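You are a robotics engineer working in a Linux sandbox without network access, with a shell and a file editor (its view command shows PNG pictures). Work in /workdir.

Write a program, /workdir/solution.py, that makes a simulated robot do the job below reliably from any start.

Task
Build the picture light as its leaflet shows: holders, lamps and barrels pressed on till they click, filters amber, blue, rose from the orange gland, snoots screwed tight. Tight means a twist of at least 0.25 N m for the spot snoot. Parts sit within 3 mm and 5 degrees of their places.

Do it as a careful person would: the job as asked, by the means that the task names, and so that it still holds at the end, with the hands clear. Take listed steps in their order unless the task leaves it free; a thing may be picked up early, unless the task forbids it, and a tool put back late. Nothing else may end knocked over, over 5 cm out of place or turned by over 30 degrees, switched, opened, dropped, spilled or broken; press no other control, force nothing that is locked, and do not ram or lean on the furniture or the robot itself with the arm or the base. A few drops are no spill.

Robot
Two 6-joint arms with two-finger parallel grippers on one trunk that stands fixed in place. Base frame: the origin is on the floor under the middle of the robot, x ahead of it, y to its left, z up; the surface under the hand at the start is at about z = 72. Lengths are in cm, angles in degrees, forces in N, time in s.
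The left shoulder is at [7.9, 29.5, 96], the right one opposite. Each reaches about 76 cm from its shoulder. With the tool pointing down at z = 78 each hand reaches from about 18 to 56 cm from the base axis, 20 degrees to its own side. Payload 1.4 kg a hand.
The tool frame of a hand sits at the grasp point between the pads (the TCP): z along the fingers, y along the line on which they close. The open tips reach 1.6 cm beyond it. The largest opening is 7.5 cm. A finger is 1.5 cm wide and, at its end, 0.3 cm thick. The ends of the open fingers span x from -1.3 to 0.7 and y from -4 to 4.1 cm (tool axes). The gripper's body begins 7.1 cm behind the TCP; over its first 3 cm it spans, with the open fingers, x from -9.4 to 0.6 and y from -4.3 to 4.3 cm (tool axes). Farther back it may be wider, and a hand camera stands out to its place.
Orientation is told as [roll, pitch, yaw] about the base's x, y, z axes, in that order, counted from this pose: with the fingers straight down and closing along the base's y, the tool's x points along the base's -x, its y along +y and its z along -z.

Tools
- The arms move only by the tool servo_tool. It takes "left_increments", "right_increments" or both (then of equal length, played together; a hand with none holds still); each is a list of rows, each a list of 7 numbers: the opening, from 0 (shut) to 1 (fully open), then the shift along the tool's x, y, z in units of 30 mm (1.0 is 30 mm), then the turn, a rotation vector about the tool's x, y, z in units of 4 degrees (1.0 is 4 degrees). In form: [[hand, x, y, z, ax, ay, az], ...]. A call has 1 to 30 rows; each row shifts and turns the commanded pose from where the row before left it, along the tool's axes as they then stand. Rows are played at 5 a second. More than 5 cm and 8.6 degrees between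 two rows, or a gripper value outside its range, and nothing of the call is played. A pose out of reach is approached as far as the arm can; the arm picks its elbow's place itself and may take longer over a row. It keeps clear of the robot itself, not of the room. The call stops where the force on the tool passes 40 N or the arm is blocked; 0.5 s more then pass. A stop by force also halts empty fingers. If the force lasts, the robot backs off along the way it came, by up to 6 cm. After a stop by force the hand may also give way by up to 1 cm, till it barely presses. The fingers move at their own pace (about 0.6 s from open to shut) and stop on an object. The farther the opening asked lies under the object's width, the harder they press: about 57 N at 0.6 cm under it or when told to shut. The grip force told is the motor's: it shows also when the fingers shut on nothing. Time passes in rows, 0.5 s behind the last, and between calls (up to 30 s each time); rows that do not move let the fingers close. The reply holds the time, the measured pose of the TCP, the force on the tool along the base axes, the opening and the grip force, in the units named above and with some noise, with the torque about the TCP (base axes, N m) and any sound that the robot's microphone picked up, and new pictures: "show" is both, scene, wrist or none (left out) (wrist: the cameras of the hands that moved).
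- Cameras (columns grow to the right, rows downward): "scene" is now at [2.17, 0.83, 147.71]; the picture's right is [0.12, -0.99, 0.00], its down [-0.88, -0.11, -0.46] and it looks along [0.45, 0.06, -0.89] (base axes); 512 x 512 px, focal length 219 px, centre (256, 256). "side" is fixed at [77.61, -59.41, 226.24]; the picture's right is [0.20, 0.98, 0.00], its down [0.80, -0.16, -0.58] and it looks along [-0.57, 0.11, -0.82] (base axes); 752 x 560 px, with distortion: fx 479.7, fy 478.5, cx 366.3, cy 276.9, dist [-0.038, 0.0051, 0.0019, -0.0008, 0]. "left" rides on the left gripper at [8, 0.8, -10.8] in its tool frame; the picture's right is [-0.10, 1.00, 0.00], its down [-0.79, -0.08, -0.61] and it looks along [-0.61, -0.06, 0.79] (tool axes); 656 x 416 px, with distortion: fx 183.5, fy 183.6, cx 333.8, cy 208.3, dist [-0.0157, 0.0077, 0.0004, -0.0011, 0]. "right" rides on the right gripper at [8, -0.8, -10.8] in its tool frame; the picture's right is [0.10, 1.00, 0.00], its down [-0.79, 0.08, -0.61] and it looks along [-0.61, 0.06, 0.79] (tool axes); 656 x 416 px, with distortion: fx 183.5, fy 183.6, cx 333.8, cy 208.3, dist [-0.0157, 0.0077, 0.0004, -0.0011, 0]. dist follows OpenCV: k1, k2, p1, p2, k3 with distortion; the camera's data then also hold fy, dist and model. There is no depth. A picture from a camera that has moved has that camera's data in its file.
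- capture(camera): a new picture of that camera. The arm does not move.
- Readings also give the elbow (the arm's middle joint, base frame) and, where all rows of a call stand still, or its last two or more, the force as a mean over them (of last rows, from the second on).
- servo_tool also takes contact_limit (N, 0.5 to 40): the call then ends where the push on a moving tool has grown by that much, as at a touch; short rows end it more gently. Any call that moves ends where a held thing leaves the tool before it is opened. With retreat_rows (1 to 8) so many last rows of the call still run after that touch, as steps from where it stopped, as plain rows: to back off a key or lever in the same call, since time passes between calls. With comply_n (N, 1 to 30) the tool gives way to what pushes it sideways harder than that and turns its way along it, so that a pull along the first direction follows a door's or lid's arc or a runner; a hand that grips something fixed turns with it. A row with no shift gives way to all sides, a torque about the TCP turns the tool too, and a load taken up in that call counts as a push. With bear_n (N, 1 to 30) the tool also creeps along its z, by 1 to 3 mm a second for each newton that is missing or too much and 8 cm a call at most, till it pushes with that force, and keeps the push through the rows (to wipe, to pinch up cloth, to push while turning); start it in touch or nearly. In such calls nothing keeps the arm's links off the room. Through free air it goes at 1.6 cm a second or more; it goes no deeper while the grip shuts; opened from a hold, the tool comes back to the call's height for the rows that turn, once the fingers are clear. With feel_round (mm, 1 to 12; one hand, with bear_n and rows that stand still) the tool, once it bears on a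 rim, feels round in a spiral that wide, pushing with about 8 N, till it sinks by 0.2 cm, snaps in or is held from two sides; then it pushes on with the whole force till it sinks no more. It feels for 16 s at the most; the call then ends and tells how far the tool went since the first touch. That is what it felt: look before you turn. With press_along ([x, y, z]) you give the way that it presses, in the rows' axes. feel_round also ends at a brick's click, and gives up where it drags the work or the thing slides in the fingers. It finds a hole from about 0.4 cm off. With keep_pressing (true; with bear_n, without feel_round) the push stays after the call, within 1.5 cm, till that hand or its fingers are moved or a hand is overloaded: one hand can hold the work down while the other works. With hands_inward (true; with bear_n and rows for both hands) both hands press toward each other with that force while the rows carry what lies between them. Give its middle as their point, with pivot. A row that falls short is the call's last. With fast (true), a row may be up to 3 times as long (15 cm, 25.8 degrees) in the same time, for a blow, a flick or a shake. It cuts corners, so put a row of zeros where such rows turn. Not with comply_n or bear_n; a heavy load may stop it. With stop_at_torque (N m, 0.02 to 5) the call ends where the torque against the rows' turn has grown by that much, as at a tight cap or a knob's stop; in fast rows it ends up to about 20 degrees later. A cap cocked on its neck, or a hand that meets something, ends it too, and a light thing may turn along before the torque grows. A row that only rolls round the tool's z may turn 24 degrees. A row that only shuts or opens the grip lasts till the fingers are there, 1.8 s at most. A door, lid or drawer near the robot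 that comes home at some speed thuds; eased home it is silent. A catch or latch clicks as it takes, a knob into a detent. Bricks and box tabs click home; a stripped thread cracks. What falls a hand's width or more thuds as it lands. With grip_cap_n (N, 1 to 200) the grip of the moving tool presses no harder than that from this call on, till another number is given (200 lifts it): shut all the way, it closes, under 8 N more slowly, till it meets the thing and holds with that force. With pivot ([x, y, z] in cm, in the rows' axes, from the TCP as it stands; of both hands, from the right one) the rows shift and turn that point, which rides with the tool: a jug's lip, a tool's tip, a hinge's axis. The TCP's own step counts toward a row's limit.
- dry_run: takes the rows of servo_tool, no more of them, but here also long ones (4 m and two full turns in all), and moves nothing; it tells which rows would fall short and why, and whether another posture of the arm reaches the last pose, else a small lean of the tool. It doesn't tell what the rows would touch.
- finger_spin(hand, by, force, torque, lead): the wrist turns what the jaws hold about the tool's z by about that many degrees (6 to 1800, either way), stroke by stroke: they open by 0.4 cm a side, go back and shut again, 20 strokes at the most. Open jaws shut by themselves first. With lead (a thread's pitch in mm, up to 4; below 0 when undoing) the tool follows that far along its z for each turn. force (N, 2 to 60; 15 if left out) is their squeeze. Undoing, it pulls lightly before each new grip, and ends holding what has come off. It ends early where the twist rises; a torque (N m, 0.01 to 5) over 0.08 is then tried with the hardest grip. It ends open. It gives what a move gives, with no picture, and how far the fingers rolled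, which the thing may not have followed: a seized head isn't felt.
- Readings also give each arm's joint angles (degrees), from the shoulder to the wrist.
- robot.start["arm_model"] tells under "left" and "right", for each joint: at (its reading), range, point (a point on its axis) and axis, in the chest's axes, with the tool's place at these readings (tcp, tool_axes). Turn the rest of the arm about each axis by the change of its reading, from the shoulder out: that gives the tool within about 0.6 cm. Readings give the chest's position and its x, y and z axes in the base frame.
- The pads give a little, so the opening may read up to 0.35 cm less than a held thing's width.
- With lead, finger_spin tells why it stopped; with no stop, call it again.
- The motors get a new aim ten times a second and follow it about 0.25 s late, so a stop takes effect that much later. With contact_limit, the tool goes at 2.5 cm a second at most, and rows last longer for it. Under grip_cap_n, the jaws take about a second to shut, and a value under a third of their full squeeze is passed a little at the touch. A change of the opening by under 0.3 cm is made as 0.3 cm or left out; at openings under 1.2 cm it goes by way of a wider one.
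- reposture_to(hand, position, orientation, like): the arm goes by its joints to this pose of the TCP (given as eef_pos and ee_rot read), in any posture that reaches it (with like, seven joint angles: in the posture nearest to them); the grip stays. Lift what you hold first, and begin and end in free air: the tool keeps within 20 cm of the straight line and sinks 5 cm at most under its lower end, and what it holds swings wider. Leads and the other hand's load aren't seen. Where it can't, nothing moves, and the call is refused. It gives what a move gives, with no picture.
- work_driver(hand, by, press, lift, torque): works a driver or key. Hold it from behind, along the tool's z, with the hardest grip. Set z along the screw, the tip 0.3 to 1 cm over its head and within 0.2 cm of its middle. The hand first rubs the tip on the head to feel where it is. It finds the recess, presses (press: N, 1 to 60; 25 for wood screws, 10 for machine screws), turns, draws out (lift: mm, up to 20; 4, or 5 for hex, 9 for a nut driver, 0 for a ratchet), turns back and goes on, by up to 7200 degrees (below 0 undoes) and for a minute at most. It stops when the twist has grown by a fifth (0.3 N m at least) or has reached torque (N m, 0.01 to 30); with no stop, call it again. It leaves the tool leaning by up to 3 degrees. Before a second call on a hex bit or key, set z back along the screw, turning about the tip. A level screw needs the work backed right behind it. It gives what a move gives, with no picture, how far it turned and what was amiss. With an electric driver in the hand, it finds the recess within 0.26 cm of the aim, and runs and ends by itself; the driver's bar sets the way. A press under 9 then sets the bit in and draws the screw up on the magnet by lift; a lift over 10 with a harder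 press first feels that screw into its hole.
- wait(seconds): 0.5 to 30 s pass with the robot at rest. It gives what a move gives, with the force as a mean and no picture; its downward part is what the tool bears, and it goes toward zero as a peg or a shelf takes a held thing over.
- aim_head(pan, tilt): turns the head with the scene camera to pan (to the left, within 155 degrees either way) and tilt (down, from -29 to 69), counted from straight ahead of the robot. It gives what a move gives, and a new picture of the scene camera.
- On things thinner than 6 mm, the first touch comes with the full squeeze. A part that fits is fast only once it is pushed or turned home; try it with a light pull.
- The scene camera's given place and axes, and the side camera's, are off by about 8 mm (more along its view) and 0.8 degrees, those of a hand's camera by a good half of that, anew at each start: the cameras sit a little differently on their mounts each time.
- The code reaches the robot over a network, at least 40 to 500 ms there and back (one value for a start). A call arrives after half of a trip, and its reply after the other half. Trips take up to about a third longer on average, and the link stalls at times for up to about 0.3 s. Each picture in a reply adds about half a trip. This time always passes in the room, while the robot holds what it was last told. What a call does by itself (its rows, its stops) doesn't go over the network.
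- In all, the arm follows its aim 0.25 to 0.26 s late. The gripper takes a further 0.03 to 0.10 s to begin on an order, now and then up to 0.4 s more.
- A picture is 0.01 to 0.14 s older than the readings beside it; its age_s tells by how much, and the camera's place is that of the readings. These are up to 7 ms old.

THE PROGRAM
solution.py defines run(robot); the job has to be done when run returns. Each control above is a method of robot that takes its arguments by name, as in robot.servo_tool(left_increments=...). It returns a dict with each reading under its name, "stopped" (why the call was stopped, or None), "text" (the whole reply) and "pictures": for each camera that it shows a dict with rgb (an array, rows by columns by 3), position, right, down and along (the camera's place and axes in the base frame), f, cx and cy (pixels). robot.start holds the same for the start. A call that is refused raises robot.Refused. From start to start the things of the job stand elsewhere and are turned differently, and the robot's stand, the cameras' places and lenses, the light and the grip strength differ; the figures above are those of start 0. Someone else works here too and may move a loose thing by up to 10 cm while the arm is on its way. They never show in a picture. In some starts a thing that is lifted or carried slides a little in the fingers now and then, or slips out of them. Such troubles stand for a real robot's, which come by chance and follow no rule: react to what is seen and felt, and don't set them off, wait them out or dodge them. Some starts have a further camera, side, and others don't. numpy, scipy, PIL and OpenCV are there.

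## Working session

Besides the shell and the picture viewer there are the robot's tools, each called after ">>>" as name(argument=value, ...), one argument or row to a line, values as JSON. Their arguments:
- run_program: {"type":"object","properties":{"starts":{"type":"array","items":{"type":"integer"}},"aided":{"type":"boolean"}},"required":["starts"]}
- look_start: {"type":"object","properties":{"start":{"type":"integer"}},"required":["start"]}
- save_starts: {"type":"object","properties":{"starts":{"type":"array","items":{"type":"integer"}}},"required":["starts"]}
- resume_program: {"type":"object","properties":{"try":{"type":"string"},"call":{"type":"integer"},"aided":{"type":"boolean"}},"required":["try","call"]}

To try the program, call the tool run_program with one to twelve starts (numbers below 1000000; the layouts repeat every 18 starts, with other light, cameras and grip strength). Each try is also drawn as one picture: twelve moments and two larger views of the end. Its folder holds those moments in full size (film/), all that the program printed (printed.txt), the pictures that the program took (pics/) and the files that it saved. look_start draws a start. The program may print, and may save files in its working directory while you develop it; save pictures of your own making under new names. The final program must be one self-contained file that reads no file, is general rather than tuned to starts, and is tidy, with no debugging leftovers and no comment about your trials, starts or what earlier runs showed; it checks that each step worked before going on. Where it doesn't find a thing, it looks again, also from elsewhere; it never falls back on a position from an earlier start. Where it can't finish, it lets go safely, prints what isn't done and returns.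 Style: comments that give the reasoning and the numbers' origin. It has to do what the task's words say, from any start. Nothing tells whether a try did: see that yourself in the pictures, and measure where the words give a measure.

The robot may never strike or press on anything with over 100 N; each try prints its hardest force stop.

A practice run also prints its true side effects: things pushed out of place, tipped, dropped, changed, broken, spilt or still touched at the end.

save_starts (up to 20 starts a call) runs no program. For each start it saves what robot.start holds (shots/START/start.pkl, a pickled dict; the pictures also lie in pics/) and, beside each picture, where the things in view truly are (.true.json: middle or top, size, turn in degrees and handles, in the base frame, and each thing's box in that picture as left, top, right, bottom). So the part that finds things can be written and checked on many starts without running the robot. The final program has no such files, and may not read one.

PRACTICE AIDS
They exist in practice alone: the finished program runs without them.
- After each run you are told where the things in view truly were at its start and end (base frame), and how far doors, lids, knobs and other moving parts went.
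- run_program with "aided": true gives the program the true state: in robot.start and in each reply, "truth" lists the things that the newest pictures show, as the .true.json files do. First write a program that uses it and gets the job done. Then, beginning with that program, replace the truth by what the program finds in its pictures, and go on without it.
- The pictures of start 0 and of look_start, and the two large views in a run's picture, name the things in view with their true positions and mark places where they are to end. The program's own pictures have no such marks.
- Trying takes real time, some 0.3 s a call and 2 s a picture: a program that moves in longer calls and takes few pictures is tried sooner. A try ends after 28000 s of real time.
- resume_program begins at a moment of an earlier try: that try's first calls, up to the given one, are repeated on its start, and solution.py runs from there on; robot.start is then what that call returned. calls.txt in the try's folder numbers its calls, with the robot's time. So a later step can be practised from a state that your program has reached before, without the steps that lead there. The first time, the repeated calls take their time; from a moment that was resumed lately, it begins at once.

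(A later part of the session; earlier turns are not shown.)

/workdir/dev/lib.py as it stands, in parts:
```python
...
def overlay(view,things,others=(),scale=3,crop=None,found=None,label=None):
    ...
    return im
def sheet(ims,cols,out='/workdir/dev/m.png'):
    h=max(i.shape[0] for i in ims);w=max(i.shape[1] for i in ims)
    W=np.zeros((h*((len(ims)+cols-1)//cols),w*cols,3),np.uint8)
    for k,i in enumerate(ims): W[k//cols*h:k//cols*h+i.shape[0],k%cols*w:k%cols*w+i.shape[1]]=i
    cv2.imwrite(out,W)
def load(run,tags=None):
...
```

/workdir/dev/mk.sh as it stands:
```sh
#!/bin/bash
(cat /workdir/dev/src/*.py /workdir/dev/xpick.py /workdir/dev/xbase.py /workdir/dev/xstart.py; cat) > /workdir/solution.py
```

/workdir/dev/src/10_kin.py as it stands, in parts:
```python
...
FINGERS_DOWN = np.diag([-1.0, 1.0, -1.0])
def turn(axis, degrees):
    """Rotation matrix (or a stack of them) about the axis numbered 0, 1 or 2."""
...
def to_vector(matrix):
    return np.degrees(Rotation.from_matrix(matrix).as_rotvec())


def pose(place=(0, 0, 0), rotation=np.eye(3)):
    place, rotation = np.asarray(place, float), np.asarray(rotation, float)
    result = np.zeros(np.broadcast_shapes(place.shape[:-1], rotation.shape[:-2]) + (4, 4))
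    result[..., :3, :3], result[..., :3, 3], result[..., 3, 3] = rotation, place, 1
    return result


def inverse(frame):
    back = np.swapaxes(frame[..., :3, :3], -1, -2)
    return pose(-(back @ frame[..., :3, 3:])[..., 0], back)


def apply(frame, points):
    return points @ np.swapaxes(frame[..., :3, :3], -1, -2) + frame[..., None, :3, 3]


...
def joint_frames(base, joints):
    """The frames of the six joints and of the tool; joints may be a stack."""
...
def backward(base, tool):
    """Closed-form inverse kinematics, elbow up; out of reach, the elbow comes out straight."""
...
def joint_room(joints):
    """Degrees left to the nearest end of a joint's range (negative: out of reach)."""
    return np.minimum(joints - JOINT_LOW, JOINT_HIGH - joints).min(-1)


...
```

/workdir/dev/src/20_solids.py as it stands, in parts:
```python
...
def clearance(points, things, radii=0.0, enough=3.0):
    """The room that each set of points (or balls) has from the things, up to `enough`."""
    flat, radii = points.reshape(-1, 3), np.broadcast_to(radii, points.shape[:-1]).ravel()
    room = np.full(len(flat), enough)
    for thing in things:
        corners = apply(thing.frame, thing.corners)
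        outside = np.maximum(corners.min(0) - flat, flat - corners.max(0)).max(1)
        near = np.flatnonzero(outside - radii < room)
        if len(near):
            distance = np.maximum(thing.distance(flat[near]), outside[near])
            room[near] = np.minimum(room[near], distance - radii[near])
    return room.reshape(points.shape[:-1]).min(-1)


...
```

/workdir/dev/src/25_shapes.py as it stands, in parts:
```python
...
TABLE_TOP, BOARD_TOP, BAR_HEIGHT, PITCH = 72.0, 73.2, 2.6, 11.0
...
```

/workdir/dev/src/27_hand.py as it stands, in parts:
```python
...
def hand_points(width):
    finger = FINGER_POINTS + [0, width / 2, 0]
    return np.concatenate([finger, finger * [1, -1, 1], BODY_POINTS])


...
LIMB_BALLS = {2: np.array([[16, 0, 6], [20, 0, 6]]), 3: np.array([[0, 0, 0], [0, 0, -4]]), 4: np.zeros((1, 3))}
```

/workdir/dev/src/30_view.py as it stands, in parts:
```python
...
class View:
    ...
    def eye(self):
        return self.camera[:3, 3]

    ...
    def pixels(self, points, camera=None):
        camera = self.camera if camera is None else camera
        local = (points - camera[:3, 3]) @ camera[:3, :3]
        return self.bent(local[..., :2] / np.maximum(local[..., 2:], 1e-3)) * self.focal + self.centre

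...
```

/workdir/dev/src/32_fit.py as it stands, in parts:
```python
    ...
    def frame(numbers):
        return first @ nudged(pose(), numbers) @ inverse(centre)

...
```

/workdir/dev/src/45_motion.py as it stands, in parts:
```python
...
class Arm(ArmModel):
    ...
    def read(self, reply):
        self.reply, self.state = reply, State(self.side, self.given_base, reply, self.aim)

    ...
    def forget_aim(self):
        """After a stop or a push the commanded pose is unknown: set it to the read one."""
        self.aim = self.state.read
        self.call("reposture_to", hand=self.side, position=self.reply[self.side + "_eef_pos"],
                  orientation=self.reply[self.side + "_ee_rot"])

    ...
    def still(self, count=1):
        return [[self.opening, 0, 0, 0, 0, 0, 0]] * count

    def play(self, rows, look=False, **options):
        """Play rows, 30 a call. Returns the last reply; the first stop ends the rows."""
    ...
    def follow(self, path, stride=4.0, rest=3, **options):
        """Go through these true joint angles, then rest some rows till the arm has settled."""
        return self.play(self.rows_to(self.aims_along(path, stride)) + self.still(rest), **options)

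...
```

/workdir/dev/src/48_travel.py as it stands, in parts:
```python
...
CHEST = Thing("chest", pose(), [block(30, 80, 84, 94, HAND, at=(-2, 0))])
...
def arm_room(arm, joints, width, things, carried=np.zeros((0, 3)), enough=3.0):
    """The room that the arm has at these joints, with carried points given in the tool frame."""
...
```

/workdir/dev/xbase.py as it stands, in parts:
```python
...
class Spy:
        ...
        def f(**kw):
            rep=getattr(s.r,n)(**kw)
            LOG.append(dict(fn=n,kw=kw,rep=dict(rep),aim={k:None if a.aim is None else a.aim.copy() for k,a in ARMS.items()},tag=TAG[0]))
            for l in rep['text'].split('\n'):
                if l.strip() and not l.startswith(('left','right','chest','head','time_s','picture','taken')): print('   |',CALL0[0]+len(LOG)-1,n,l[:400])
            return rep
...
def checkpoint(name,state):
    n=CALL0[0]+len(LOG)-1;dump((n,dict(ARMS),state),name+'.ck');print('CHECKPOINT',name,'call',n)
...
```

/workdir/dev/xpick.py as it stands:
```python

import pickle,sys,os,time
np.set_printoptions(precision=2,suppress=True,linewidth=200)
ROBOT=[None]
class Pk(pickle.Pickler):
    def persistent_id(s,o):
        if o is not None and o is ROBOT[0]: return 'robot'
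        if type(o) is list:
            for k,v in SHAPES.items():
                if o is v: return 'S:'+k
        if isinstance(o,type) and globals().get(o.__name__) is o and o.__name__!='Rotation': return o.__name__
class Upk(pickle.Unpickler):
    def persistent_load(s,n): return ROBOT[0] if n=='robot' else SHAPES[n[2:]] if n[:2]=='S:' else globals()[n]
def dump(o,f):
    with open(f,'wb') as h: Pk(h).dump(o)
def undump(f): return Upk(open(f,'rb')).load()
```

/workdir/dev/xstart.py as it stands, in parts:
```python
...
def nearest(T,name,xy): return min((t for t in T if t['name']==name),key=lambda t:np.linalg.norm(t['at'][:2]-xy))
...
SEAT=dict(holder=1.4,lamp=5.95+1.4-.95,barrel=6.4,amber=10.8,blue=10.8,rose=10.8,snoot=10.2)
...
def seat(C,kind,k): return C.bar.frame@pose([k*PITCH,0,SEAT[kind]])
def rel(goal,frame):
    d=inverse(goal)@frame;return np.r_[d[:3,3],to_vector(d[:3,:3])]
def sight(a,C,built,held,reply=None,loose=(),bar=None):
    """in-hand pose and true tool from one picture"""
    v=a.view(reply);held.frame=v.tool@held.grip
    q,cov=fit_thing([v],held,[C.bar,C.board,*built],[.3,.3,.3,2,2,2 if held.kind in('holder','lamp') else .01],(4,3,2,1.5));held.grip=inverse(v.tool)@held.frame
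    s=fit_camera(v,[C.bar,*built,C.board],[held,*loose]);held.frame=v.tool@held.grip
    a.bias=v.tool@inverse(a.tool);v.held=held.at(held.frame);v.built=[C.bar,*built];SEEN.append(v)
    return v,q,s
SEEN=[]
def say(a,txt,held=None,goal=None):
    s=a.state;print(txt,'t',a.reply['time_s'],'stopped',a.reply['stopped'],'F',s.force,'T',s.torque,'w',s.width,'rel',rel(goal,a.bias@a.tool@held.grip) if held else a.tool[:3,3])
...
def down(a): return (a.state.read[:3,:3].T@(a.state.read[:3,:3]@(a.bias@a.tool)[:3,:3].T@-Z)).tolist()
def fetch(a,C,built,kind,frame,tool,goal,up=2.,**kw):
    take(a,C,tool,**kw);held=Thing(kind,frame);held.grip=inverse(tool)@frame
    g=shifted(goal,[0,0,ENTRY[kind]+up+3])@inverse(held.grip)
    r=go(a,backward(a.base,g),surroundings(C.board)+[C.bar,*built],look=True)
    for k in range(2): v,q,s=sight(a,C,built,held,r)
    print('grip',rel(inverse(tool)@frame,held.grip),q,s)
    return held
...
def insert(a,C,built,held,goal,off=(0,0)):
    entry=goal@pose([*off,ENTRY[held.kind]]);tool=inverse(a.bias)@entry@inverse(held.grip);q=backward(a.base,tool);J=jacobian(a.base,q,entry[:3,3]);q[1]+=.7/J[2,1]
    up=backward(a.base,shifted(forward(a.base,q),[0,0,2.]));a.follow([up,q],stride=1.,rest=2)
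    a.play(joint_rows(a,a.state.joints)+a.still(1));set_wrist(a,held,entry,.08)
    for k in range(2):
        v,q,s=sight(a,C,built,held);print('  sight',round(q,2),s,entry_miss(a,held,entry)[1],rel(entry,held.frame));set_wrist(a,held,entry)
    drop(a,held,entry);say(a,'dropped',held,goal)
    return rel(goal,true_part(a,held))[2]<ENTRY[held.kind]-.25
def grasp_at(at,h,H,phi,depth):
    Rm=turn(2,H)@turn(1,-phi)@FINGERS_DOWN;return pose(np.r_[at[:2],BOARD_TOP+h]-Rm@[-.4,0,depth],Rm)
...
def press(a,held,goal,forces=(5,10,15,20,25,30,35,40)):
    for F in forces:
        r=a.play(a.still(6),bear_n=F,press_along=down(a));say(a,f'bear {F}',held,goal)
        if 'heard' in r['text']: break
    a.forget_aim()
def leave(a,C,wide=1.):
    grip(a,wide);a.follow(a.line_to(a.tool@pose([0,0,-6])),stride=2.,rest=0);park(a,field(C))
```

```bash
cd /workdir; cat > dev/t20.py <<'E'
exec(open('/workdir/dev/lib.py').read())
a=load('/workdir/runs/012_start0',())[1]['left'];a.base=a.given_base
for q in ([-37.58,-14.03,148.2,41.01,25.23,69.59],[-38.13,-6.97,153.15,28.19,26.46,72.61],[-30.89,6.72,158.15,6.13,24.98,64.2]):
    print(arm_room(a,np.array(q),7.5,[CHEST],enough=10),[f[:3,3] for f in joint_frames(a.base,np.array(q))][2:])
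E
python3 dev/t20.py
dev/mk.sh <<'E'
def main(robot,L,R,S):
    for a in (L,R): a.forget_aim()
    rng=np.random.default_rng(0);D=[]
    L.follow([np.array([0,0,110,50,0,0.])]);R.follow([np.array([-35,-22,106,75,0,0.])])
    import io,contextlib
    while len(D)<500:
        p=rng.uniform([8,-25,73],[32,50,92]);Rm=turn(2,rng.uniform(-180,180))@turn(1,-rng.uniform(0,70))@turn(2,rng.uniform(-180,180))@FINGERS_DOWN
        T=pose(p,Rm);q=backward(L.given_base,T)
        if joint_room(q)<0 or not -6<arm_room(L,q,7.5,[CHEST],enough=10)<7: continue
        st=inverse(L.aim)@T
        with contextlib.redirect_stdout(io.StringIO()): r=robot.dry_run(left_increments=[[1,*st[:3,3]/3,*to_vector(st[:3,:3])/4]])
        D.append((q,r['text']))
        if len(D)<6: print(q,r['text'],list(r.keys()))
    dump(D,'dry.pk')
E
```

```text
-3 [array([  2.51,  32.68, 121.61]), array([ 19.75,  19.42, 108.84]), array([ 20.25,  19.04, 101.47]), array([ 20.25,  19.04, 101.47]), array([22.2 , 21.77, 84.6 ])]
-3 [array([  5.05,  30.74, 122.2 ]), array([ 19.7 ,  19.25, 105.19]), array([20.27, 18.8 , 97.83]), array([20.27, 18.8 , 97.83]), array([22.79, 21.46, 81.02])]
0 [array([ 10.37,  27.39, 122.22]), array([ 20.83,  21.13, 100.13]), array([21.82, 20.54, 92.83]), array([21.82, 20.54, 92.83]), array([24.21, 23.11, 75.98])]
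```

>>> run_program(
  starts=[0],
  aided=true,
)

```text
start 0: the program ran to its end; ended at 73 s after 504 calls; force stops 0; side effects: none; picture: runs/019_start0/film.png
truly, at the start (base frame, cm): ceiling bar middle [34.9, 5.8, 74.5], turned -89.0 degrees; amber filter middle [19.8, 2.1, 73.9], turned -14.0 degrees; blue filter middle [21.2, -6.7, 73.9], turned 89.0 degrees; rose filter middle [45.9, 1.7, 73.9], turned -91.0 degrees; lamp holder middle [22.2, -23.4, 76.2], turned -104.0 degrees; spot lamp middle [47.1, 29.6, 75.0], turned 62.0 degrees; spot barrel middle [18.5, -14.5, 75.7], turned 82.0 degrees; spot snoot middle [19.5, 43.2, 75.0], turned 11.0 degrees; lamp holder middle [45.6, -9.6, 76.2], turned -64.0 degrees; spot lamp middle [25.7, 22.6, 75.0], turned 7.0 degrees; spot barrel middle [35.8, -20.1, 75.7], turned 172.0 degrees; spot snoot middle [46.1, 18.2, 75.0], turned 43.0 degrees; lamp holder middle [40.8, -38.0, 73.9], turned 178.0 degrees; spot lamp middle [21.7, 16.5, 75.0], turned 169.0 degrees; spot barrel middle [46.1, -23.7, 75.7], turned -113.0 degrees; spot snoot middle [36.0, 36.7, 75.0], turned 105.0 degrees
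truly, at the end (base frame, cm): ceiling bar middle [34.9, 5.8, 74.5], turned -89.0 degrees; amber filter middle [19.8, 2.1, 73.9], turned -14.0 degrees; blue filter middle [21.2, -6.7, 73.9], turned 89.0 degrees; rose filter middle [45.9, 1.7, 73.9], turned -91.0 degrees; lamp holder middle [22.2, -23.4, 76.2], turned -104.0 degrees; spot lamp middle [47.1, 29.6, 75.0], turned 62.0 degrees; spot barrel middle [18.5, -14.5, 75.7], turned 82.0 degrees; spot snoot middle [19.5, 43.2, 75.0], turned 11.0 degrees; lamp holder middle [45.6, -9.6, 76.2], turned -64.0 degrees; spot lamp middle [25.7, 22.6, 75.0], turned 7.0 degrees; spot barrel middle [35.8, -20.1, 75.7], turned 172.0 degrees; spot snoot middle [46.1, 18.2, 75.0], turned 43.0 degrees; lamp holder middle [40.8, -38.0, 73.9], turned 178.0 degrees; spot lamp middle [21.7, 16.5, 75.0], turned 169.0 degrees; spot barrel middle [46.1, -23.7, 75.7], turned -113.0 degrees; spot snoot middle [36.0, 36.7, 75.0], turned 105.0 degrees
```

```bash
cd /workdir; head -c 2500 runs/019_start0/out.txt; cat > dev/t20.py <<'E'
exec(open('/workdir/dev/lib.py').read())
import re,collections
a=load('/workdir/runs/012_start0',())[1]['left'];a.base=a.given_base
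D=undump('/workdir/runs/019_start0/dry.pk')
print(collections.Counter(re.sub(r'[-\d.]+','N',t)[:150] for q,t in D).most_common(8))
E
python3 dev/t20.py
```

```text
[-11.98  51.58 103.4   81.6    9.55  -5.26] every row is in reach ['stopped', 'text', 'every row is in reach', 'truth', 'pictures']
[-44.24  35.11 136.54   9.44 -46.93 -38.51] left hand would fall short: row 1 (row 1: the arm would meet the robot's body; short by 9.3 cm and 23.0 degrees; no clear posture reaches the last pose from here) ['stopped', 'text', 'left hand would fall short', 'truth', 'pictures']
[-59.09  55.91  82.91  70.54  23.21  76.67] left hand would fall short: row 1 (row 1: the arm would meet the robot's body; short by 6.0 cm and 7.0 degrees; no clear posture reaches the last pose from here; it does with the tool turned by [-3.0, 12.0, 8.0] degrees about the base axes) ['stopped', 'text', 'left hand would fall short', 'truth', 'pictures']
[ -64.86   34.34  101.34   58.76   -6.74 -111.15] left hand would fall short: row 1 (row 1: the arm would meet the robot's body; short by 0.6 cm and 3.0 degrees; no clear posture reaches the last pose from here; it does with the tool turned by [-11.0, 9.0, 4.0] degrees about the base axes) ['stopped', 'text', 'left hand would fall short', 'truth', 'pictures']
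[ 81.63  36.1  125.91  79.27  -3.99  23.27] left hand would fall short: row 1 (row 1: the arm would meet the robot's body; short by 4.4 cm and 19.0 degrees; no clear posture reaches the last pose from here) ['stopped', 'text', 'left hand would fall short', 'truth', 'pictures']
[("left hand would fall short: row N (row N: the arm would meet the robot's body; short by N cm and N degrees; no clear posture reaches the last pose fro", 279), ('every row is in reach', 209), ('left hand would fall short: row N (row N: joint N at its end (N is at the shoulder); short by N cm and N degrees; no clear posture reaches the last po', 6), ("left hand would fall short: row N (row N: the arm would meet the robot's body; short by N cm and N degrees; another posture of the arm reaches the las", 4), ('left hand would fall short: row N (row N: the arm would meet the other arm; short by N cm and N degrees; no clear posture reaches the last pose from h', 2)]
```

```bash
cd /workdir; cat > dev/t20.py <<'E'
exec(open('/workdir/dev/lib.py').read())
a=load('/workdir/runs/012_start0',())[1]['left'];a.base=a.given_base
D=undump('/workdir/runs/019_start0/dry.pk')
D=[(q,'body' in t and 'no clear posture' in t) for q,t in D if 'other arm' not in t and 'its end' not in t]
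Q=np.array([d[0] for d in D]);bad=np.array([d[1] for d in D])
fr=joint_frames(a.base,Q);P=apply(fr[6],hand_points(7.5));B=np.concatenate([apply(fr[k],c) for k,c in LIMB_BALLS.items()],-2)
import matplotlib;matplotlib.use('Agg');import matplotlib.pyplot as plt
G=P[~bad].reshape(-1,3)
f,ax=plt.subplots(2,3,figsize=(15,9))
for k,(lo,hi) in enumerate([(-30,-8),(-8,8),(8,22),(22,38),(38,60)]):
    g=G[(G[:,1]>lo)&(G[:,1]<hi)];x=ax.flat[k];x.plot(g[:,0],g[:,2],'.',ms=1);x.set_xlim(-5,30);x.set_ylim(70,110);x.set_title(str((lo,hi)));x.grid()
g=G[(G[:,2]>84)&(G[:,2]<94)];x=ax.flat[5];x.plot(g[:,1],g[:,0],'.',ms=1);x.set_ylim(-5,30);x.grid()
plt.tight_layout();plt.savefig('/workdir/dev/m.png',dpi=75)
r=arm_room(a,Q,7.5,[CHEST],enough=10.)
for lo in range(-6,7): m=(r>=lo)&(r<lo+1);print(lo,m.sum(),bad[m].sum())
E
python3 dev/t20.py
```

```text
Traceback (most recent call last):
  File "/workdir/dev/t20.py", line 7, in <module>
    import matplotlib;matplotlib.use('Agg');import matplotlib.pyplot as plt
    ^^^^^^^^^^^^^^^^^
ModuleNotFoundError: No module named 'matplotlib'
```

View /workdir/dev/m.png

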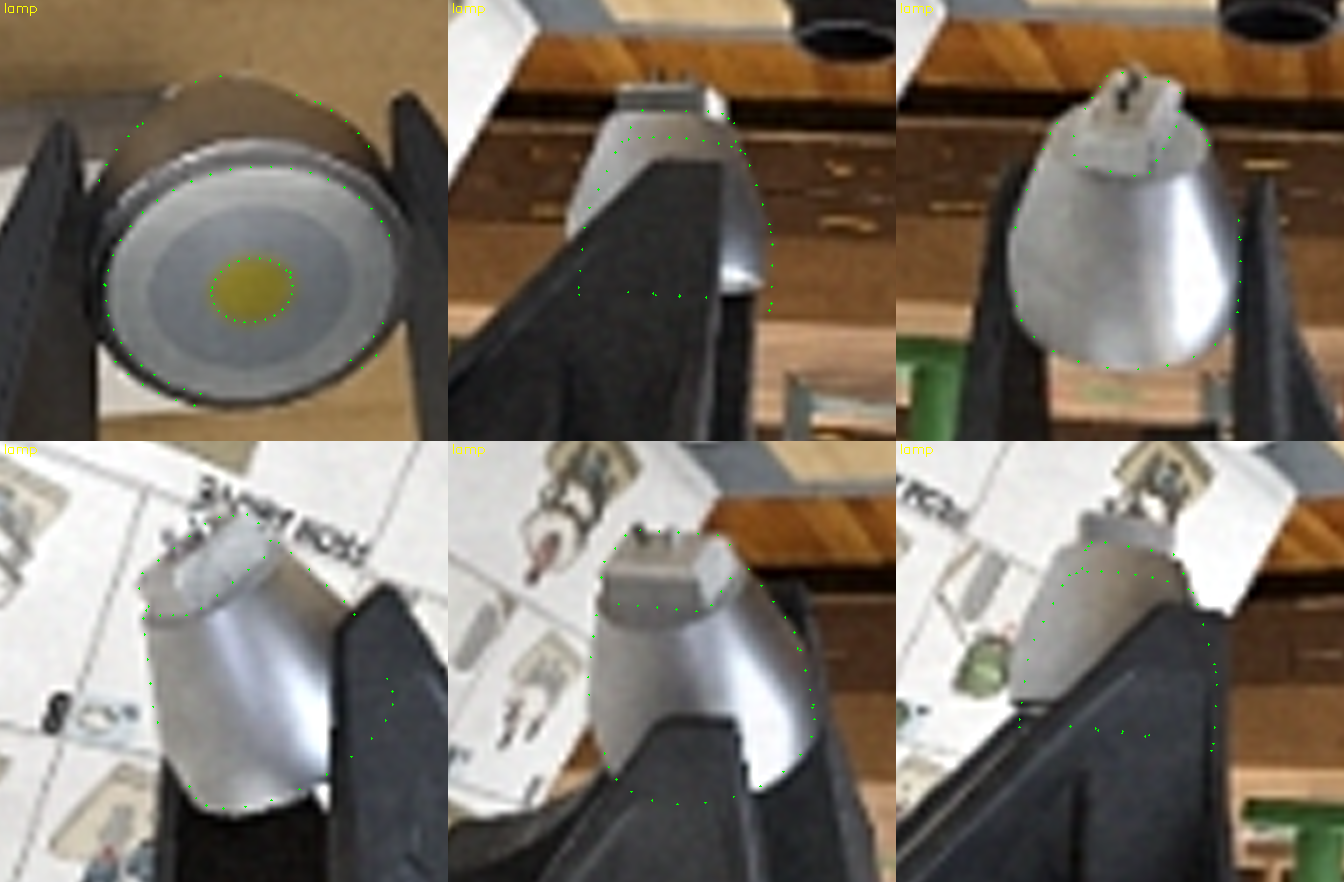

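```bash
cd /workdir; sed -i 's/room = np.full(len(flat), enough)/room = np.full(len(flat), float(enough))/' dev/src/20_solids.py; cat > dev/t20.py <<'E'
exec(open('/workdir/dev/lib.py').read())
a=load('/workdir/runs/012_start0',())[1]['left'];a.base=a.given_base
D=undump('/workdir/runs/019_start0/dry.pk')
D=[(q,'body' in t and 'no clear posture' in t) for q,t in D if 'other arm' not in t and 'its end' not in t]
Q=np.array([d[0] for d in D]);bad=np.array([d[1] for d in D])
fr=joint_frames(a.base,Q);P=apply(fr[6],hand_points(7.5))
G=P[~bad].reshape(-1,3)
for lo,hi in [(-30,-8),(-8,8),(8,22),(22,38),(38,60)]:
    print((lo,hi),[(z,round(float(G[(G[:,1]>lo)&(G[:,1]<hi)&(G[:,2]>=z)&(G[:,2]<z+3),0].min(initial=99)),1)) for z in range(72,105,3)])
r=arm_room(a,Q,7.5,[CHEST],enough=10.)
print([(lo,int(((r>=lo)&(r<lo+1)).sum()),int(bad[(r>=lo)&(r<lo+1)].sum())) for lo in range(-6,7)])
print(np.c_[Q,r,fr[6][:,:3,3]][bad&(r>2)][:20])
E
python3 dev/t20.py
```

```text
(-30, -8) [(72, 20.0), (75, 18.4), (78, 16.8), (81, 16.6), (84, 8.5), (87, 5.1), (90, 4.7), (93, 3.2), (96, 2.4), (99, -0.3), (102, 2.6)]
(-8, 8) [(72, 16.0), (75, 16.1), (78, 16.3), (81, 15.5), (84, 5.2), (87, 4.5), (90, 3.4), (93, -0.4), (96, -0.4), (99, -1.0), (102, -0.9)]
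(8, 22) [(72, 15.7), (75, 16.2), (78, 16.1), (81, 16.6), (84, 10.6), (87, 5.9), (90, 3.2), (93, 0.4), (96, -2.2), (99, -2.7), (102, 0.4)]
(22, 38) [(72, 14.7), (75, 15.1), (78, 15.8), (81, 16.3), (84, 8.6), (87, 8.3), (90, 6.2), (93, 5.9), (96, -0.2), (99, -1.1), (102, 13.1)]
(38, 60) [(72, 9.1), (75, 8.6), (78, -0.4), (81, -1.6), (84, -1.2), (87, 4.1), (90, 3.2), (93, 2.3), (96, 1.0), (99, 1.8), (102, 3.1)]
[(-6, 9, 9), (-5, 104, 93), (-4, 33, 30), (-3, 33, 25), (-2, 38, 28), (-1, 32, 27), (0, 51, 31), (1, 37, 14), (2, 34, 10), (3, 34, 9), (4, 35, 2), (5, 32, 0), (6, 18, 0)]
[[ 91.    25.22 137.28  41.39 -37.39  52.12   2.51  18.57  46.59  82.5 ]
 [-41.13  53.21 109.9   63.46 -12.74 -51.65   3.55  18.17  18.97  75.33]
 [ 50.9   27.24 141.41  27.69  -4.5  -81.46   2.34  14.57  45.35  73.48]
 [ 32.83  30.91 132.58  48.55   1.87 108.74   2.98  21.96  35.98  75.64]
 [-52.35   4.64 140.85  15.33  -3.66 -15.74   2.43  22.52   8.8   81.4 ]
 [-44.34  23.72 143.96  11.73  -0.11 -78.86   3.3   25.52  16.91  73.47]
 [-28.44  40.94 139.05  13.11 -56.01 -42.39   2.41  15.88  10.86  73.52]
 [ -4.79 -18.05 137.74  62.77  -0.57   4.9    4.8   18.57  28.4   90.36]
 [ 66.46  35.01 118.32  62.62  13.    57.24   3.15  12.76  45.86  80.04]
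 [-63.74  51.56  85.07  53.39  -9.25 -31.36   3.44  21.54  -2.43  75.56]
 [-35.37  61.27  98.69  75.04 -21.09  89.21   3.9   17.83   9.23  75.54]
 [-51.86  32.86 112.33  46.13 -12.32 -75.48   4.32  24.6    7.31  77.62]
 [ 12.42  48.71 127.39  46.21  16.76 -80.31   3.89  17.83  41.77  73.56]
 [-61.41  50.83  76.65  64.45 -26.62 -44.53   2.56  19.88  -5.26  80.04]
 [-53.8   54.35  86.86  57.04 -30.94 103.88   3.24  18.81  -8.18  77.23]
 [-34.9   18.65 150.16  13.7    5.08 -33.06   2.98  21.63  23.81  74.58]
 [ 31.12  28.24 144.19  25.02  13.54  45.39   2.25  17.06  37.67  73.51]
 [ 56.76   5.34 134.82  46.72 -14.82 -67.13   2.25  17.31  46.65  83.18]
 [-63.97  47.52  96.21  20.33  23.69  39.75   2.51  29.03  -7.8   73.85]
 [-55.83  46.51  96.78  69.35  -0.97 -79.05   3.98  24.45  10.01  78.27]]
```

```bash
cd /workdir; cat > dev/t20.py <<'E'
exec(open('/workdir/dev/lib.py').read())
from scipy.optimize import minimize
a=load('/workdir/runs/012_start0',())[1]['left'];a.base=a.given_base
D=undump('/workdir/runs/019_start0/dry.pk')
D=[(q,'body' in t and 'no clear posture' in t) for q,t in D if 'other arm' not in t and 'its end' not in t]
Q=np.array([d[0] for d in D]);bad=np.array([d[1] for d in D])
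fr=joint_frames(a.base,Q);P=apply(fr[6],hand_points(7.5))
def box(P,x,y,z):
    d=np.stack([P[...,0]-x,np.abs(P[...,1])-y,P[...,2]-z],-1);return np.linalg.norm(np.maximum(d,0),axis=-1)+np.minimum(d.max(-1),0)
for x in (15,16,17,18):
  for z in (82,83,84,85,86):
    r=box(P,x,38,z).min(1);print(x,z,'missed',(bad&(r>0)).sum(),'lost',(~bad&(r<0)).sum(),end=' | ')
  print()
def rr(p):
    s=p[3:].reshape(-1,4);c=np.r_[s[:,:3],s[:,:3]*[1,-1,1]];return (box(apply(fr[6],c),*p[:3])-np.r_[s[:,3],s[:,3]]).min(1)
def loss(p,w): return np.logaddexp(0,np.where(bad,1,-1)*rr(p)/w).sum()+1e-2*np.sum((p-p0)**2)
p0=p=np.r_[14,36,81, 0,3,0,3, -4,3,-8,4, -4.4,0,-16,4,  8,0,-11,1.]
for w in (1,.5,.25):
    p=minimize(loss,p,args=(w,)).x;r=rr(p);print(p,'missed',(bad&(r>0)).sum(),'lost',(~bad&(r<0)).sum())
print(np.c_[Q,r,fr[6][:,:3,3]][bad&(r>0.3)][:20])
E
python3 dev/t20.py
```

```text
15 82 missed 123 lost 1 | 15 83 missed 107 lost 1 | 15 84 missed 89 lost 1 | 15 85 missed 71 lost 2 | 15 86 missed 54 lost 7 | 
16 82 missed 109 lost 4 | 16 83 missed 98 lost 5 | 16 84 missed 76 lost 6 | 16 85 missed 58 lost 9 | 16 86 missed 39 lost 12 | 
17 82 missed 102 lost 13 | 17 83 missed 88 lost 14 | 17 84 missed 64 lost 16 | 17 85 missed 47 lost 22 | 17 86 missed 31 lost 29 | 
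18 82 missed 96 lost 26 | 18 83 missed 81 lost 29 | 18 84 missed 62 lost 35 | 18 85 missed 45 lost 43 | 18 86 missed 27 lost 54 | 
[ 11.62  39.39  84.24  -2.48   1.76  -4.72   9.85  -4.     3.    -8.     4.    -7.25   1.59 -15.19   5.93  11.03  -0.   -13.39   3.6 ] missed 17 lost 24
[ 12.55  40.34  84.92  -2.4    1.95  -4.68   8.62  -4.     3.    -8.     4.    -6.98   1.   -16.05   5.57  11.2   -0.   -13.04   2.61] missed 17 lost 22
[ 12.74  40.54  85.14  -2.35   2.12  -4.69   8.25  -4.     3.    -8.     4.    -6.21   0.77 -16.55   5.64  11.64   0.   -12.89   2.16] missed 17 lost 18
[[-90.74  26.08  97.73  23.35  23.86  33.34   0.94   9.91 -17.06  89.25]
 [ 32.83  30.91 132.58  48.55   1.87 108.74   0.36  21.96  35.98  75.64]
 [-44.34  23.72 143.96  11.73  -0.11 -78.86   1.45  25.52  16.91  73.47]
 [-90.88   8.   115.73  55.99  -0.24 -47.16   0.78   8.75   3.45  89.47]
 [ -4.79 -18.05 137.74  62.77  -0.57   4.9    4.64  18.57  28.4   90.36]
 [-63.26  31.03  93.82  64.62   0.55  11.38   0.4   19.28   2.06  86.54]
 [ 66.46  35.01 118.32  62.62  13.    57.24   0.31  12.76  45.86  80.04]
 [-35.37  61.27  98.69  75.04 -21.09  89.21   0.48  17.83   9.23  75.54]
 [-51.86  32.86 112.33  46.13 -12.32 -75.48   1.99  24.6    7.31  77.62]
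 [ 32.95 -20.89 138.85  80.97   7.18  85.57   2.8   14.61  32.87  91.46]
 [-55.83  46.51  96.78  69.35  -0.97 -79.05   1.95  24.45  10.01  78.27]
 [-55.16  33.3  134.25  23.11  27.03  -3.71   0.58  23.4   18.67  74.54]
 [-70.19  45.5   69.07  42.59 -25.87 -48.38   0.36  19.63 -20.52  86.7 ]]
```

```bash
cd /workdir
dev/mk.sh <<'E'
RESUME='017_start0/in'
def main(robot,L,R,S):
    C,T,held=S;SEAT.update(holder=1.5,lamp=6.5,barrel=6.5,amber=10.9,blue=10.9,rose=10.9,snoot=10.3);held.frame=seat(C,'holder',1);built=[held];leave(R,C)
    for a,kind,xy,h,H,phi,depth,yaw_to in [(L,'lamp',(47,30),3.2,-28,28,.4,0),(R,'barrel',(36,-20),3.5,20,20,.4,None),(R,'rose',(46,2),1.1,40,15,1.1,None)]:
        t=nearest(T,kind,xy);frame=pose([*t['at'][:2],BOARD_TOP],turn(2,t['yaw']+180 if kind=='lamp' else -89));goal=seat(C,kind,1)
        held=fetch(a,C,built,kind,frame,grasp_at(t['at'],h,H,phi,depth),goal);checkpoint(kind+'_held',(C,T,held,built))
        if a.state.width<1: break
        for k in range(4):
            if insert(a,C,built,held,goal): break
        else: break
        press(a,held,goal,(3,6) if kind=='rose' else (5,10,15,20,25,30,35,40));sight(a,C,built,held);print('seen',rel(goal,held.frame))
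        held.frame=goal;built.append(held);leave(a,C);checkpoint(kind,(C,T,built))
    dump(SEEN,'seen.pk')
E
```

```text
(no output)
```

>>> resume_program(
  try="017_start0",
  call=148,
  aided=true,
)

```text
start 0: the program ran to its end; ended at 489 s after 134 calls; force stops 0; side effects: light barrel1 is still touched; picture: runs/020_start0/film.png
truly, at the start (base frame, cm): ceiling bar middle [34.9, 5.8, 74.5], turned -89.0 degrees; amber filter middle [19.8, 2.1, 73.9], turned -14.0 degrees; blue filter middle [21.2, -6.7, 73.9], turned 89.0 degrees; rose filter middle [45.9, 1.7, 73.9], turned -91.0 degrees; lamp holder middle [22.2, -23.4, 76.2], turned -104.0 degrees; spot lamp middle [47.1, 29.6, 75.0], turned 62.0 degrees; spot barrel middle [18.5, -14.5, 75.7], turned 82.0 degrees; spot snoot middle [19.5, 43.2, 75.0], turned 11.0 degrees; lamp holder middle [45.6, -9.6, 76.2], turned -64.0 degrees; spot lamp middle [25.7, 22.6, 75.0], turned 7.0 degrees; spot barrel middle [35.8, -20.1, 75.7], turned 172.0 degrees; spot snoot middle [46.1, 18.2, 75.0], turned 43.0 degrees; lamp holder middle [40.8, -38.0, 73.9], turned 178.0 degrees; spot lamp middle [21.7, 16.5, 75.0], turned 169.0 degrees; spot barrel middle [46.1, -23.7, 75.7], turned -113.0 degrees; spot snoot middle [36.0, 36.7, 75.0], turned 105.0 degrees
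truly, at the end (base frame, cm): ceiling bar middle [34.9, 5.8, 74.5], turned -89.0 degrees; amber filter middle [19.8, 2.1, 73.9], turned -14.0 degrees; blue filter middle [21.2, -6.7, 73.9], turned 89.0 degrees; rose filter middle [45.9, 1.7, 73.9], turned -91.0 degrees; lamp holder middle [35.2, -6.0, 77.7], turned -88.0 degrees; spot lamp middle [35.3, -6.0, 81.5], turned 90.0 degrees; spot barrel middle [18.5, -14.5, 75.7], turned 82.0 degrees; spot snoot middle [19.5, 43.2, 75.0], turned 11.0 degrees; lamp holder middle [45.6, -9.6, 76.2], turned -64.0 degrees; spot lamp middle [25.7, 22.6, 75.0], turned 7.0 degrees; spot barrel middle [35.0, -6.1, 83.1], turned -177.0 degrees; spot snoot middle [46.1, 18.2, 75.0], turned 43.0 degrees; lamp holder middle [40.8, -38.0, 73.9], turned 178.0 degrees; spot lamp middle [21.7, 16.5, 75.0], turned 169.0 degrees; spot barrel middle [46.1, -23.7, 75.7], turned -113.0 degrees; spot snoot middle [36.0, 36.7, 75.0], turned 105.0 degrees
```

```bash
cd /workdir; cat runs/020*/out.txt | cut -c1-190 | head -70
```

```text
take err [ 0.09  0.1   0.05 -0.15  0.35 -0.27] width 3.36 58.8
grip [-0.05 -0.    0.03  4.8  -0.72 -0.01] 0.8785046728971962 [0.99 1.   0.85]
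CHECKPOINT lamp_held call 156
  wrist 1 [ 0.07 -0.04  0.    0.24] [0.74 0.7  0.65]
  sight 0.88 [0.99 0.99 0.79] [ 0.22 -0.    0.    0.48] [ 0.14 -0.13  0.54  0.61 -0.47 -0.48]
  wrist 8 [-0.03 -0.05  0.    0.29] [0.89 0.55 0.65]
  sight 0.8 [1.   0.95 0.81] [ 0.02 -0.12  0.    0.34] [ 0.04  0.08  0.58  1.03  0.25 -0.34]
  wrist 8 [-0.03  0.04  0.    0.31] [0.8  0.46 0.65]
dropped t 322.9 stopped None F [-2.09  2.63  1.94] T [ 0.04 -0.06  0.04] w 3.36 rel [-0.15 -0.25  0.55 -0.4   0.91 -0.42]
bear 5 t 324.8 stopped None F [-1.87  2.12  3.83] T [ 0.01 -0.06  0.06] w 3.36 rel [-0.07 -0.21  0.47 -0.29  0.8  -0.47]
bear 10 t 326.6 stopped None F [-1.78  0.3   8.79] T [ 0.11 -0.04  0.05] w 3.36 rel [-0.07 -0.16  0.37 -0.07  0.82 -0.8 ]
   | 181 servo_tool heard: snap
bear 15 t 328.5 stopped None F [-1.9   0.2  13.86] T [ 0.16 -0.06  0.09] w 3.36 rel [-0.09 -0.11  0.23  0.58  1.07 -0.96]
seen [ 0.01 -0.02  0.36  2.13  0.46 -0.85]
CHECKPOINT lamp call 186
take err [ 0.15  0.08  0.14  0.02  0.25 -0.02] width 4.9 57.0
grip [ 0.1   0.04 -0.07 -0.02 -0.13  0.  ] 0.8181818181818182 [0.98 0.79 0.76 0.82]
CHECKPOINT barrel_held call 191
  wrist 4 [0.09 0.03 0.   0.04] [0.76 0.61 0.65]
  sight 0.88 [0.99 0.6  0.57 0.85] [ 0.11 -0.02  0.    0.04] [-0.62  0.58  2.83  2.41  2.12  0.98]
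  wrist 9 [-0.09  0.06  0.    0.04] [1.04 1.07 0.65]
  sight 0.91 [0.98 0.68 0.63 0.83] [-0.14  0.14  0.    0.04] [-0.45  0.82  2.84  3.04  1.51  0.67]
  wrist 8 [0.06 0.   0.   0.04] [0.74 0.71 0.65]
dropped t 391.1 stopped None F [-4.4  -3.1  14.96] T [-0.28  0.   -0.05] w 4.83 rel [-0.81  0.86  3.35  1.66  1.48  0.93]
  wrist 4 [ 0.1  -0.02  0.    0.03] [1.16 0.89 0.65]
  sight 0.84 [0.99 0.98 0.57 0.83] [0.56 0.14 0.   0.03] [-0.4   0.05  2.38 -3.61  0.06  0.1 ]
  wrist 5 [ 0.   -0.03  0.    0.03] [0.74 0.67 0.65]
  sight 0.86 [0.99 0.98 0.39 0.85] [0.06 0.09 0.   0.03] [-0.45  0.57  2.51 -4.45 -2.17 -0.14]
  wrist 7 [-0.02  0.05  0.    0.03] [0.85 0.67 0.65]
dropped t 422.7 stopped None F [-5.43 -3.74 14.99] T [-0.26 -0.03 -0.03] w 4.83 rel [-0.55  0.79  3.31 -5.25 -2.82 -0.32]
  wrist 2 [0.06 0.07 0.   0.  ] [0.58 0.68 0.65]
  sight 0.9 [0.98 0.86 0.   0.81] [0.11 0.11 0.   0.  ] [ 0.02 -0.01  0.33 -1.28 -0.06  0.01]
  wrist 9 [0.   0.05 0.   0.  ] [0.48 0.63 0.65]
  sight 0.93 [0.97 0.97 0.   0.79] [0.04 0.04 0.   0.  ] [-0.06  0.06  0.36 -1.13  0.01 -0.01]
  wrist 4 [0.04 0.02 0.   0.01] [0.5  0.7  0.65]
dropped t 453.4 stopped None F [-2.5  -2.51  3.59] T [-0.01 -0.02 -0.04] w 4.83 rel [-0.01 -0.05  0.91 -1.67 -0.35 -0.  ]
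  wrist 5 [ 0.01 -0.08  0.    0.  ] [0.46 0.59 0.65]
  sight 0.93 [0.97 0.95 0.   0.77] [-0.   -0.09  0.    0.  ] [-0.18  0.11  0.35  0.5   0.98  0.12]
  wrist 3 [-0.02 -0.    0.    0.  ] [0.39 0.56 0.65]
  sight 0.93 [0.97 0.98 0.   0.8 ] [-0.04  0.03  0.    0.  ] [-0.06  0.14  0.33  0.59  0.7  -0.04]
  wrist 9 [0.04 0.1  0.   0.  ] [0.37 0.63 0.65]
dropped t 488.8 stopped None F [-2.63 -2.75  3.7 ] T [ 0.03 -0.07 -0.01] w 4.81 rel [ 0.06 -0.14  0.86 -0.1   0.18  0.02]
```

```bash
cd /workdir; tail -2 runs/020_start0/calls.txt; dev/mk.sh <<'E'
RESUME='020_start0/barrel_held'
def main(robot,L,R,S):
    C,T,held,built=S;SEAT.update(holder=1.5,lamp=6.5,barrel=6.5,amber=10.9,blue=10.9,rose=10.9,snoot=10.3);a=R;goal=seat(C,'barrel',1)
    CALL0[0]=282
    a.forget_aim();a.bias=np.eye(4)
    log=pickle.load(open('/workdir/runs/020_start0/log.pkl','rb'));v=undump('/workdir/runs/020_start0/seen.pk')[-1];held=v.held;held.grip=inverse(v.tool)@held.frame
    v,q,s=sight(a,C,built,held);print(q,s,rel(goal,held.frame))
    for F in (3,6,9):
        r=a.play(a.still(6),bear_n=F,press_along=down(a));say(a,f'bear {F}',held,goal)
    v,q,s=sight(a,C,built,held);print(q,s,rel(goal,held.frame))
    r=a.play(a.still(6),bear_n=8,press_along=down(a),feel_round=3);say(a,f'feel',held,goal)
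    v,q,s=sight(a,C,built,held);print(q,s,rel(goal,held.frame))
    press(a,held,goal,(10,15,20,25,30,35))
    v,q,s=sight(a,C,built,held);print(q,s,rel(goal,held.frame));checkpoint('pressed',(C,T,held,built))
    dump(SEEN,'seen.pk')
E
```

```text
281 486.9 s servo_tool
282 488.8 s servo_tool
```

>>> resume_program(
  try="020_start0",
  call=282,
  aided=true,
)

```text
start 0: the program ran to its end; ended at 522 s after 14 calls; force stops 0; side effects: light barrel1 is still touched; picture: runs/021_start0/film.png
truly, at the start (base frame, cm): ceiling bar middle [34.9, 5.8, 74.5], turned -89.0 degrees; amber filter middle [19.8, 2.1, 73.9], turned -14.0 degrees; blue filter middle [21.2, -6.7, 73.9], turned 89.0 degrees; rose filter middle [45.9, 1.7, 73.9], turned -91.0 degrees; lamp holder middle [22.2, -23.4, 76.2], turned -104.0 degrees; spot lamp middle [47.1, 29.6, 75.0], turned 62.0 degrees; spot barrel middle [18.5, -14.5, 75.7], turned 82.0 degrees; spot snoot middle [19.5, 43.2, 75.0], turned 11.0 degrees; lamp holder middle [45.6, -9.6, 76.2], turned -64.0 degrees; spot lamp middle [25.7, 22.6, 75.0], turned 7.0 degrees; spot barrel middle [35.8, -20.1, 75.7], turned 172.0 degrees; spot snoot middle [46.1, 18.2, 75.0], turned 43.0 degrees; lamp holder middle [40.8, -38.0, 73.9], turned 178.0 degrees; spot lamp middle [21.7, 16.5, 75.0], turned 169.0 degrees; spot barrel middle [46.1, -23.7, 75.7], turned -113.0 degrees; spot snoot middle [36.0, 36.7, 75.0], turned 105.0 degrees
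truly, at the end (base frame, cm): ceiling bar middle [35.0, 5.9, 74.5], turned -89.0 degrees; amber filter middle [19.8, 2.1, 73.9], turned -14.0 degrees; blue filter middle [21.1, -6.3, 73.9], turned 90.0 degrees; rose filter middle [45.9, 1.7, 73.9], turned -91.0 degrees; lamp holder middle [35.3, -6.0, 77.6], turned -89.0 degrees; spot lamp middle [24.9, -9.6, 74.5], turned 44.0 degrees; spot barrel middle [18.5, -14.6, 75.7], turned 80.0 degrees; spot snoot middle [19.5, 43.2, 75.0], turned 11.0 degrees; lamp holder middle [45.7, -9.6, 76.2], turned -64.0 degrees; spot lamp middle [25.7, 22.6, 75.0], turned 7.0 degrees; spot barrel middle [35.3, -6.0, 82.1], turned 175.0 degrees; spot snoot middle [46.1, 18.2, 75.0], turned 43.0 degrees; lamp holder middle [40.8, -38.0, 73.9], turned 178.0 degrees; spot lamp middle [21.7, 16.5, 75.0], turned 169.0 degrees; spot barrel middle [46.1, -23.7, 75.7], turned -113.0 degrees; spot snoot middle [36.0, 36.7, 75.0], turned 105.0 degrees
```

```bash
cd /workdir; cat runs/021*/out.txt | cut -c1-290 | head -70
```

```text
0.46774193548387094 [0.97 1.   0.   0.78] [ 0.29 -0.63  0.95  0.78  1.15  0.18]
bear 3 t 492.5 stopped None F [-0.76 -0.65  3.66] T [-0.03  0.13  0.02] w 4.9 rel [ 0.3  -0.58  0.89  0.85  1.29  0.21]
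bear 6 t 494.3 stopped None F [-1.43 -1.19  6.79] T [-0.01  0.16  0.01] w 4.9 rel [ 0.31 -0.58  0.82  0.85  1.29  0.21]
bear 9 t 496.2 stopped None F [-2.59 -1.98  9.59] T [-0.05  0.15 -0.01] w 4.9 rel [ 0.32 -0.54  0.77  0.95  1.32  0.1 ]
0.49230769230769234 [0.97 1.   0.   0.81] [ 0.31 -0.59  0.84  1.38  1.5   0.15]
   | 289 servo_tool the right tool went since the first touch: [-0.03, 0.02, -0.11]
feel t 513.3 stopped None F [-2.48 -1.68  9.54] T [-0.03  0.16  0.09] w 4.9 rel [ 0.19 -0.62  0.73  2.42  1.67  0.36]
0.5645161290322581 [0.96 0.97 0.   0.8 ] [ 0.19 -0.52  0.7   3.64  3.3   0.28]
bear 10 t 515.4 stopped None F [-5.26 -5.15 10.88] T [-0.03  0.25  0.  ] w 4.9 rel [ 0.22 -0.5   0.69  3.64  3.3   0.26]
bear 15 t 517.2 stopped None F [-5.94 -5.2  14.77] T [-0.07  0.31  0.01] w 4.9 rel [ 0.23 -0.46  0.64  3.63  3.29  0.15]
bear 20 t 519.1 stopped None F [-6.9  -5.68 19.1 ] T [-0.15  0.28 -0.03] w 4.9 rel [ 0.17 -0.27  0.53  4.    3.41  0.15]
   | 294 servo_tool heard: snap
bear 25 t 520.9 stopped None F [-7.52 -5.31 22.64] T [-0.19  0.36 -0.18] w 4.9 rel [-0.07  0.24  0.09  4.85  3.5  -0.03]
0.8873239436619719 [0.96 0.68 0.   0.72] [-0.24  0.4   0.05  2.1   1.82 -0.24]
CHECKPOINT pressed call 296
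```

```bash
cd /workdir; cat > dev/t20.py <<'E'
exec(open('/workdir/dev/lib.py').read())
S=undump('/workdir/runs/020_start0/seen.pk')[-7:]+undump('/workdir/runs/021_start0/seen.pk')
ims=[]
for v in S:
    c=v.pixels(v.held.frame[:3,3][None])[0]
    ims.append(overlay(v,[v.held]+v.built[1:],[v.built[0]],scale=3,crop=(c[0]-55,c[1]-45,c[0]+55,c[1]+85)))
sheet(ims,4)
E
python3 dev/t20.py
```

```text
(no output)
```

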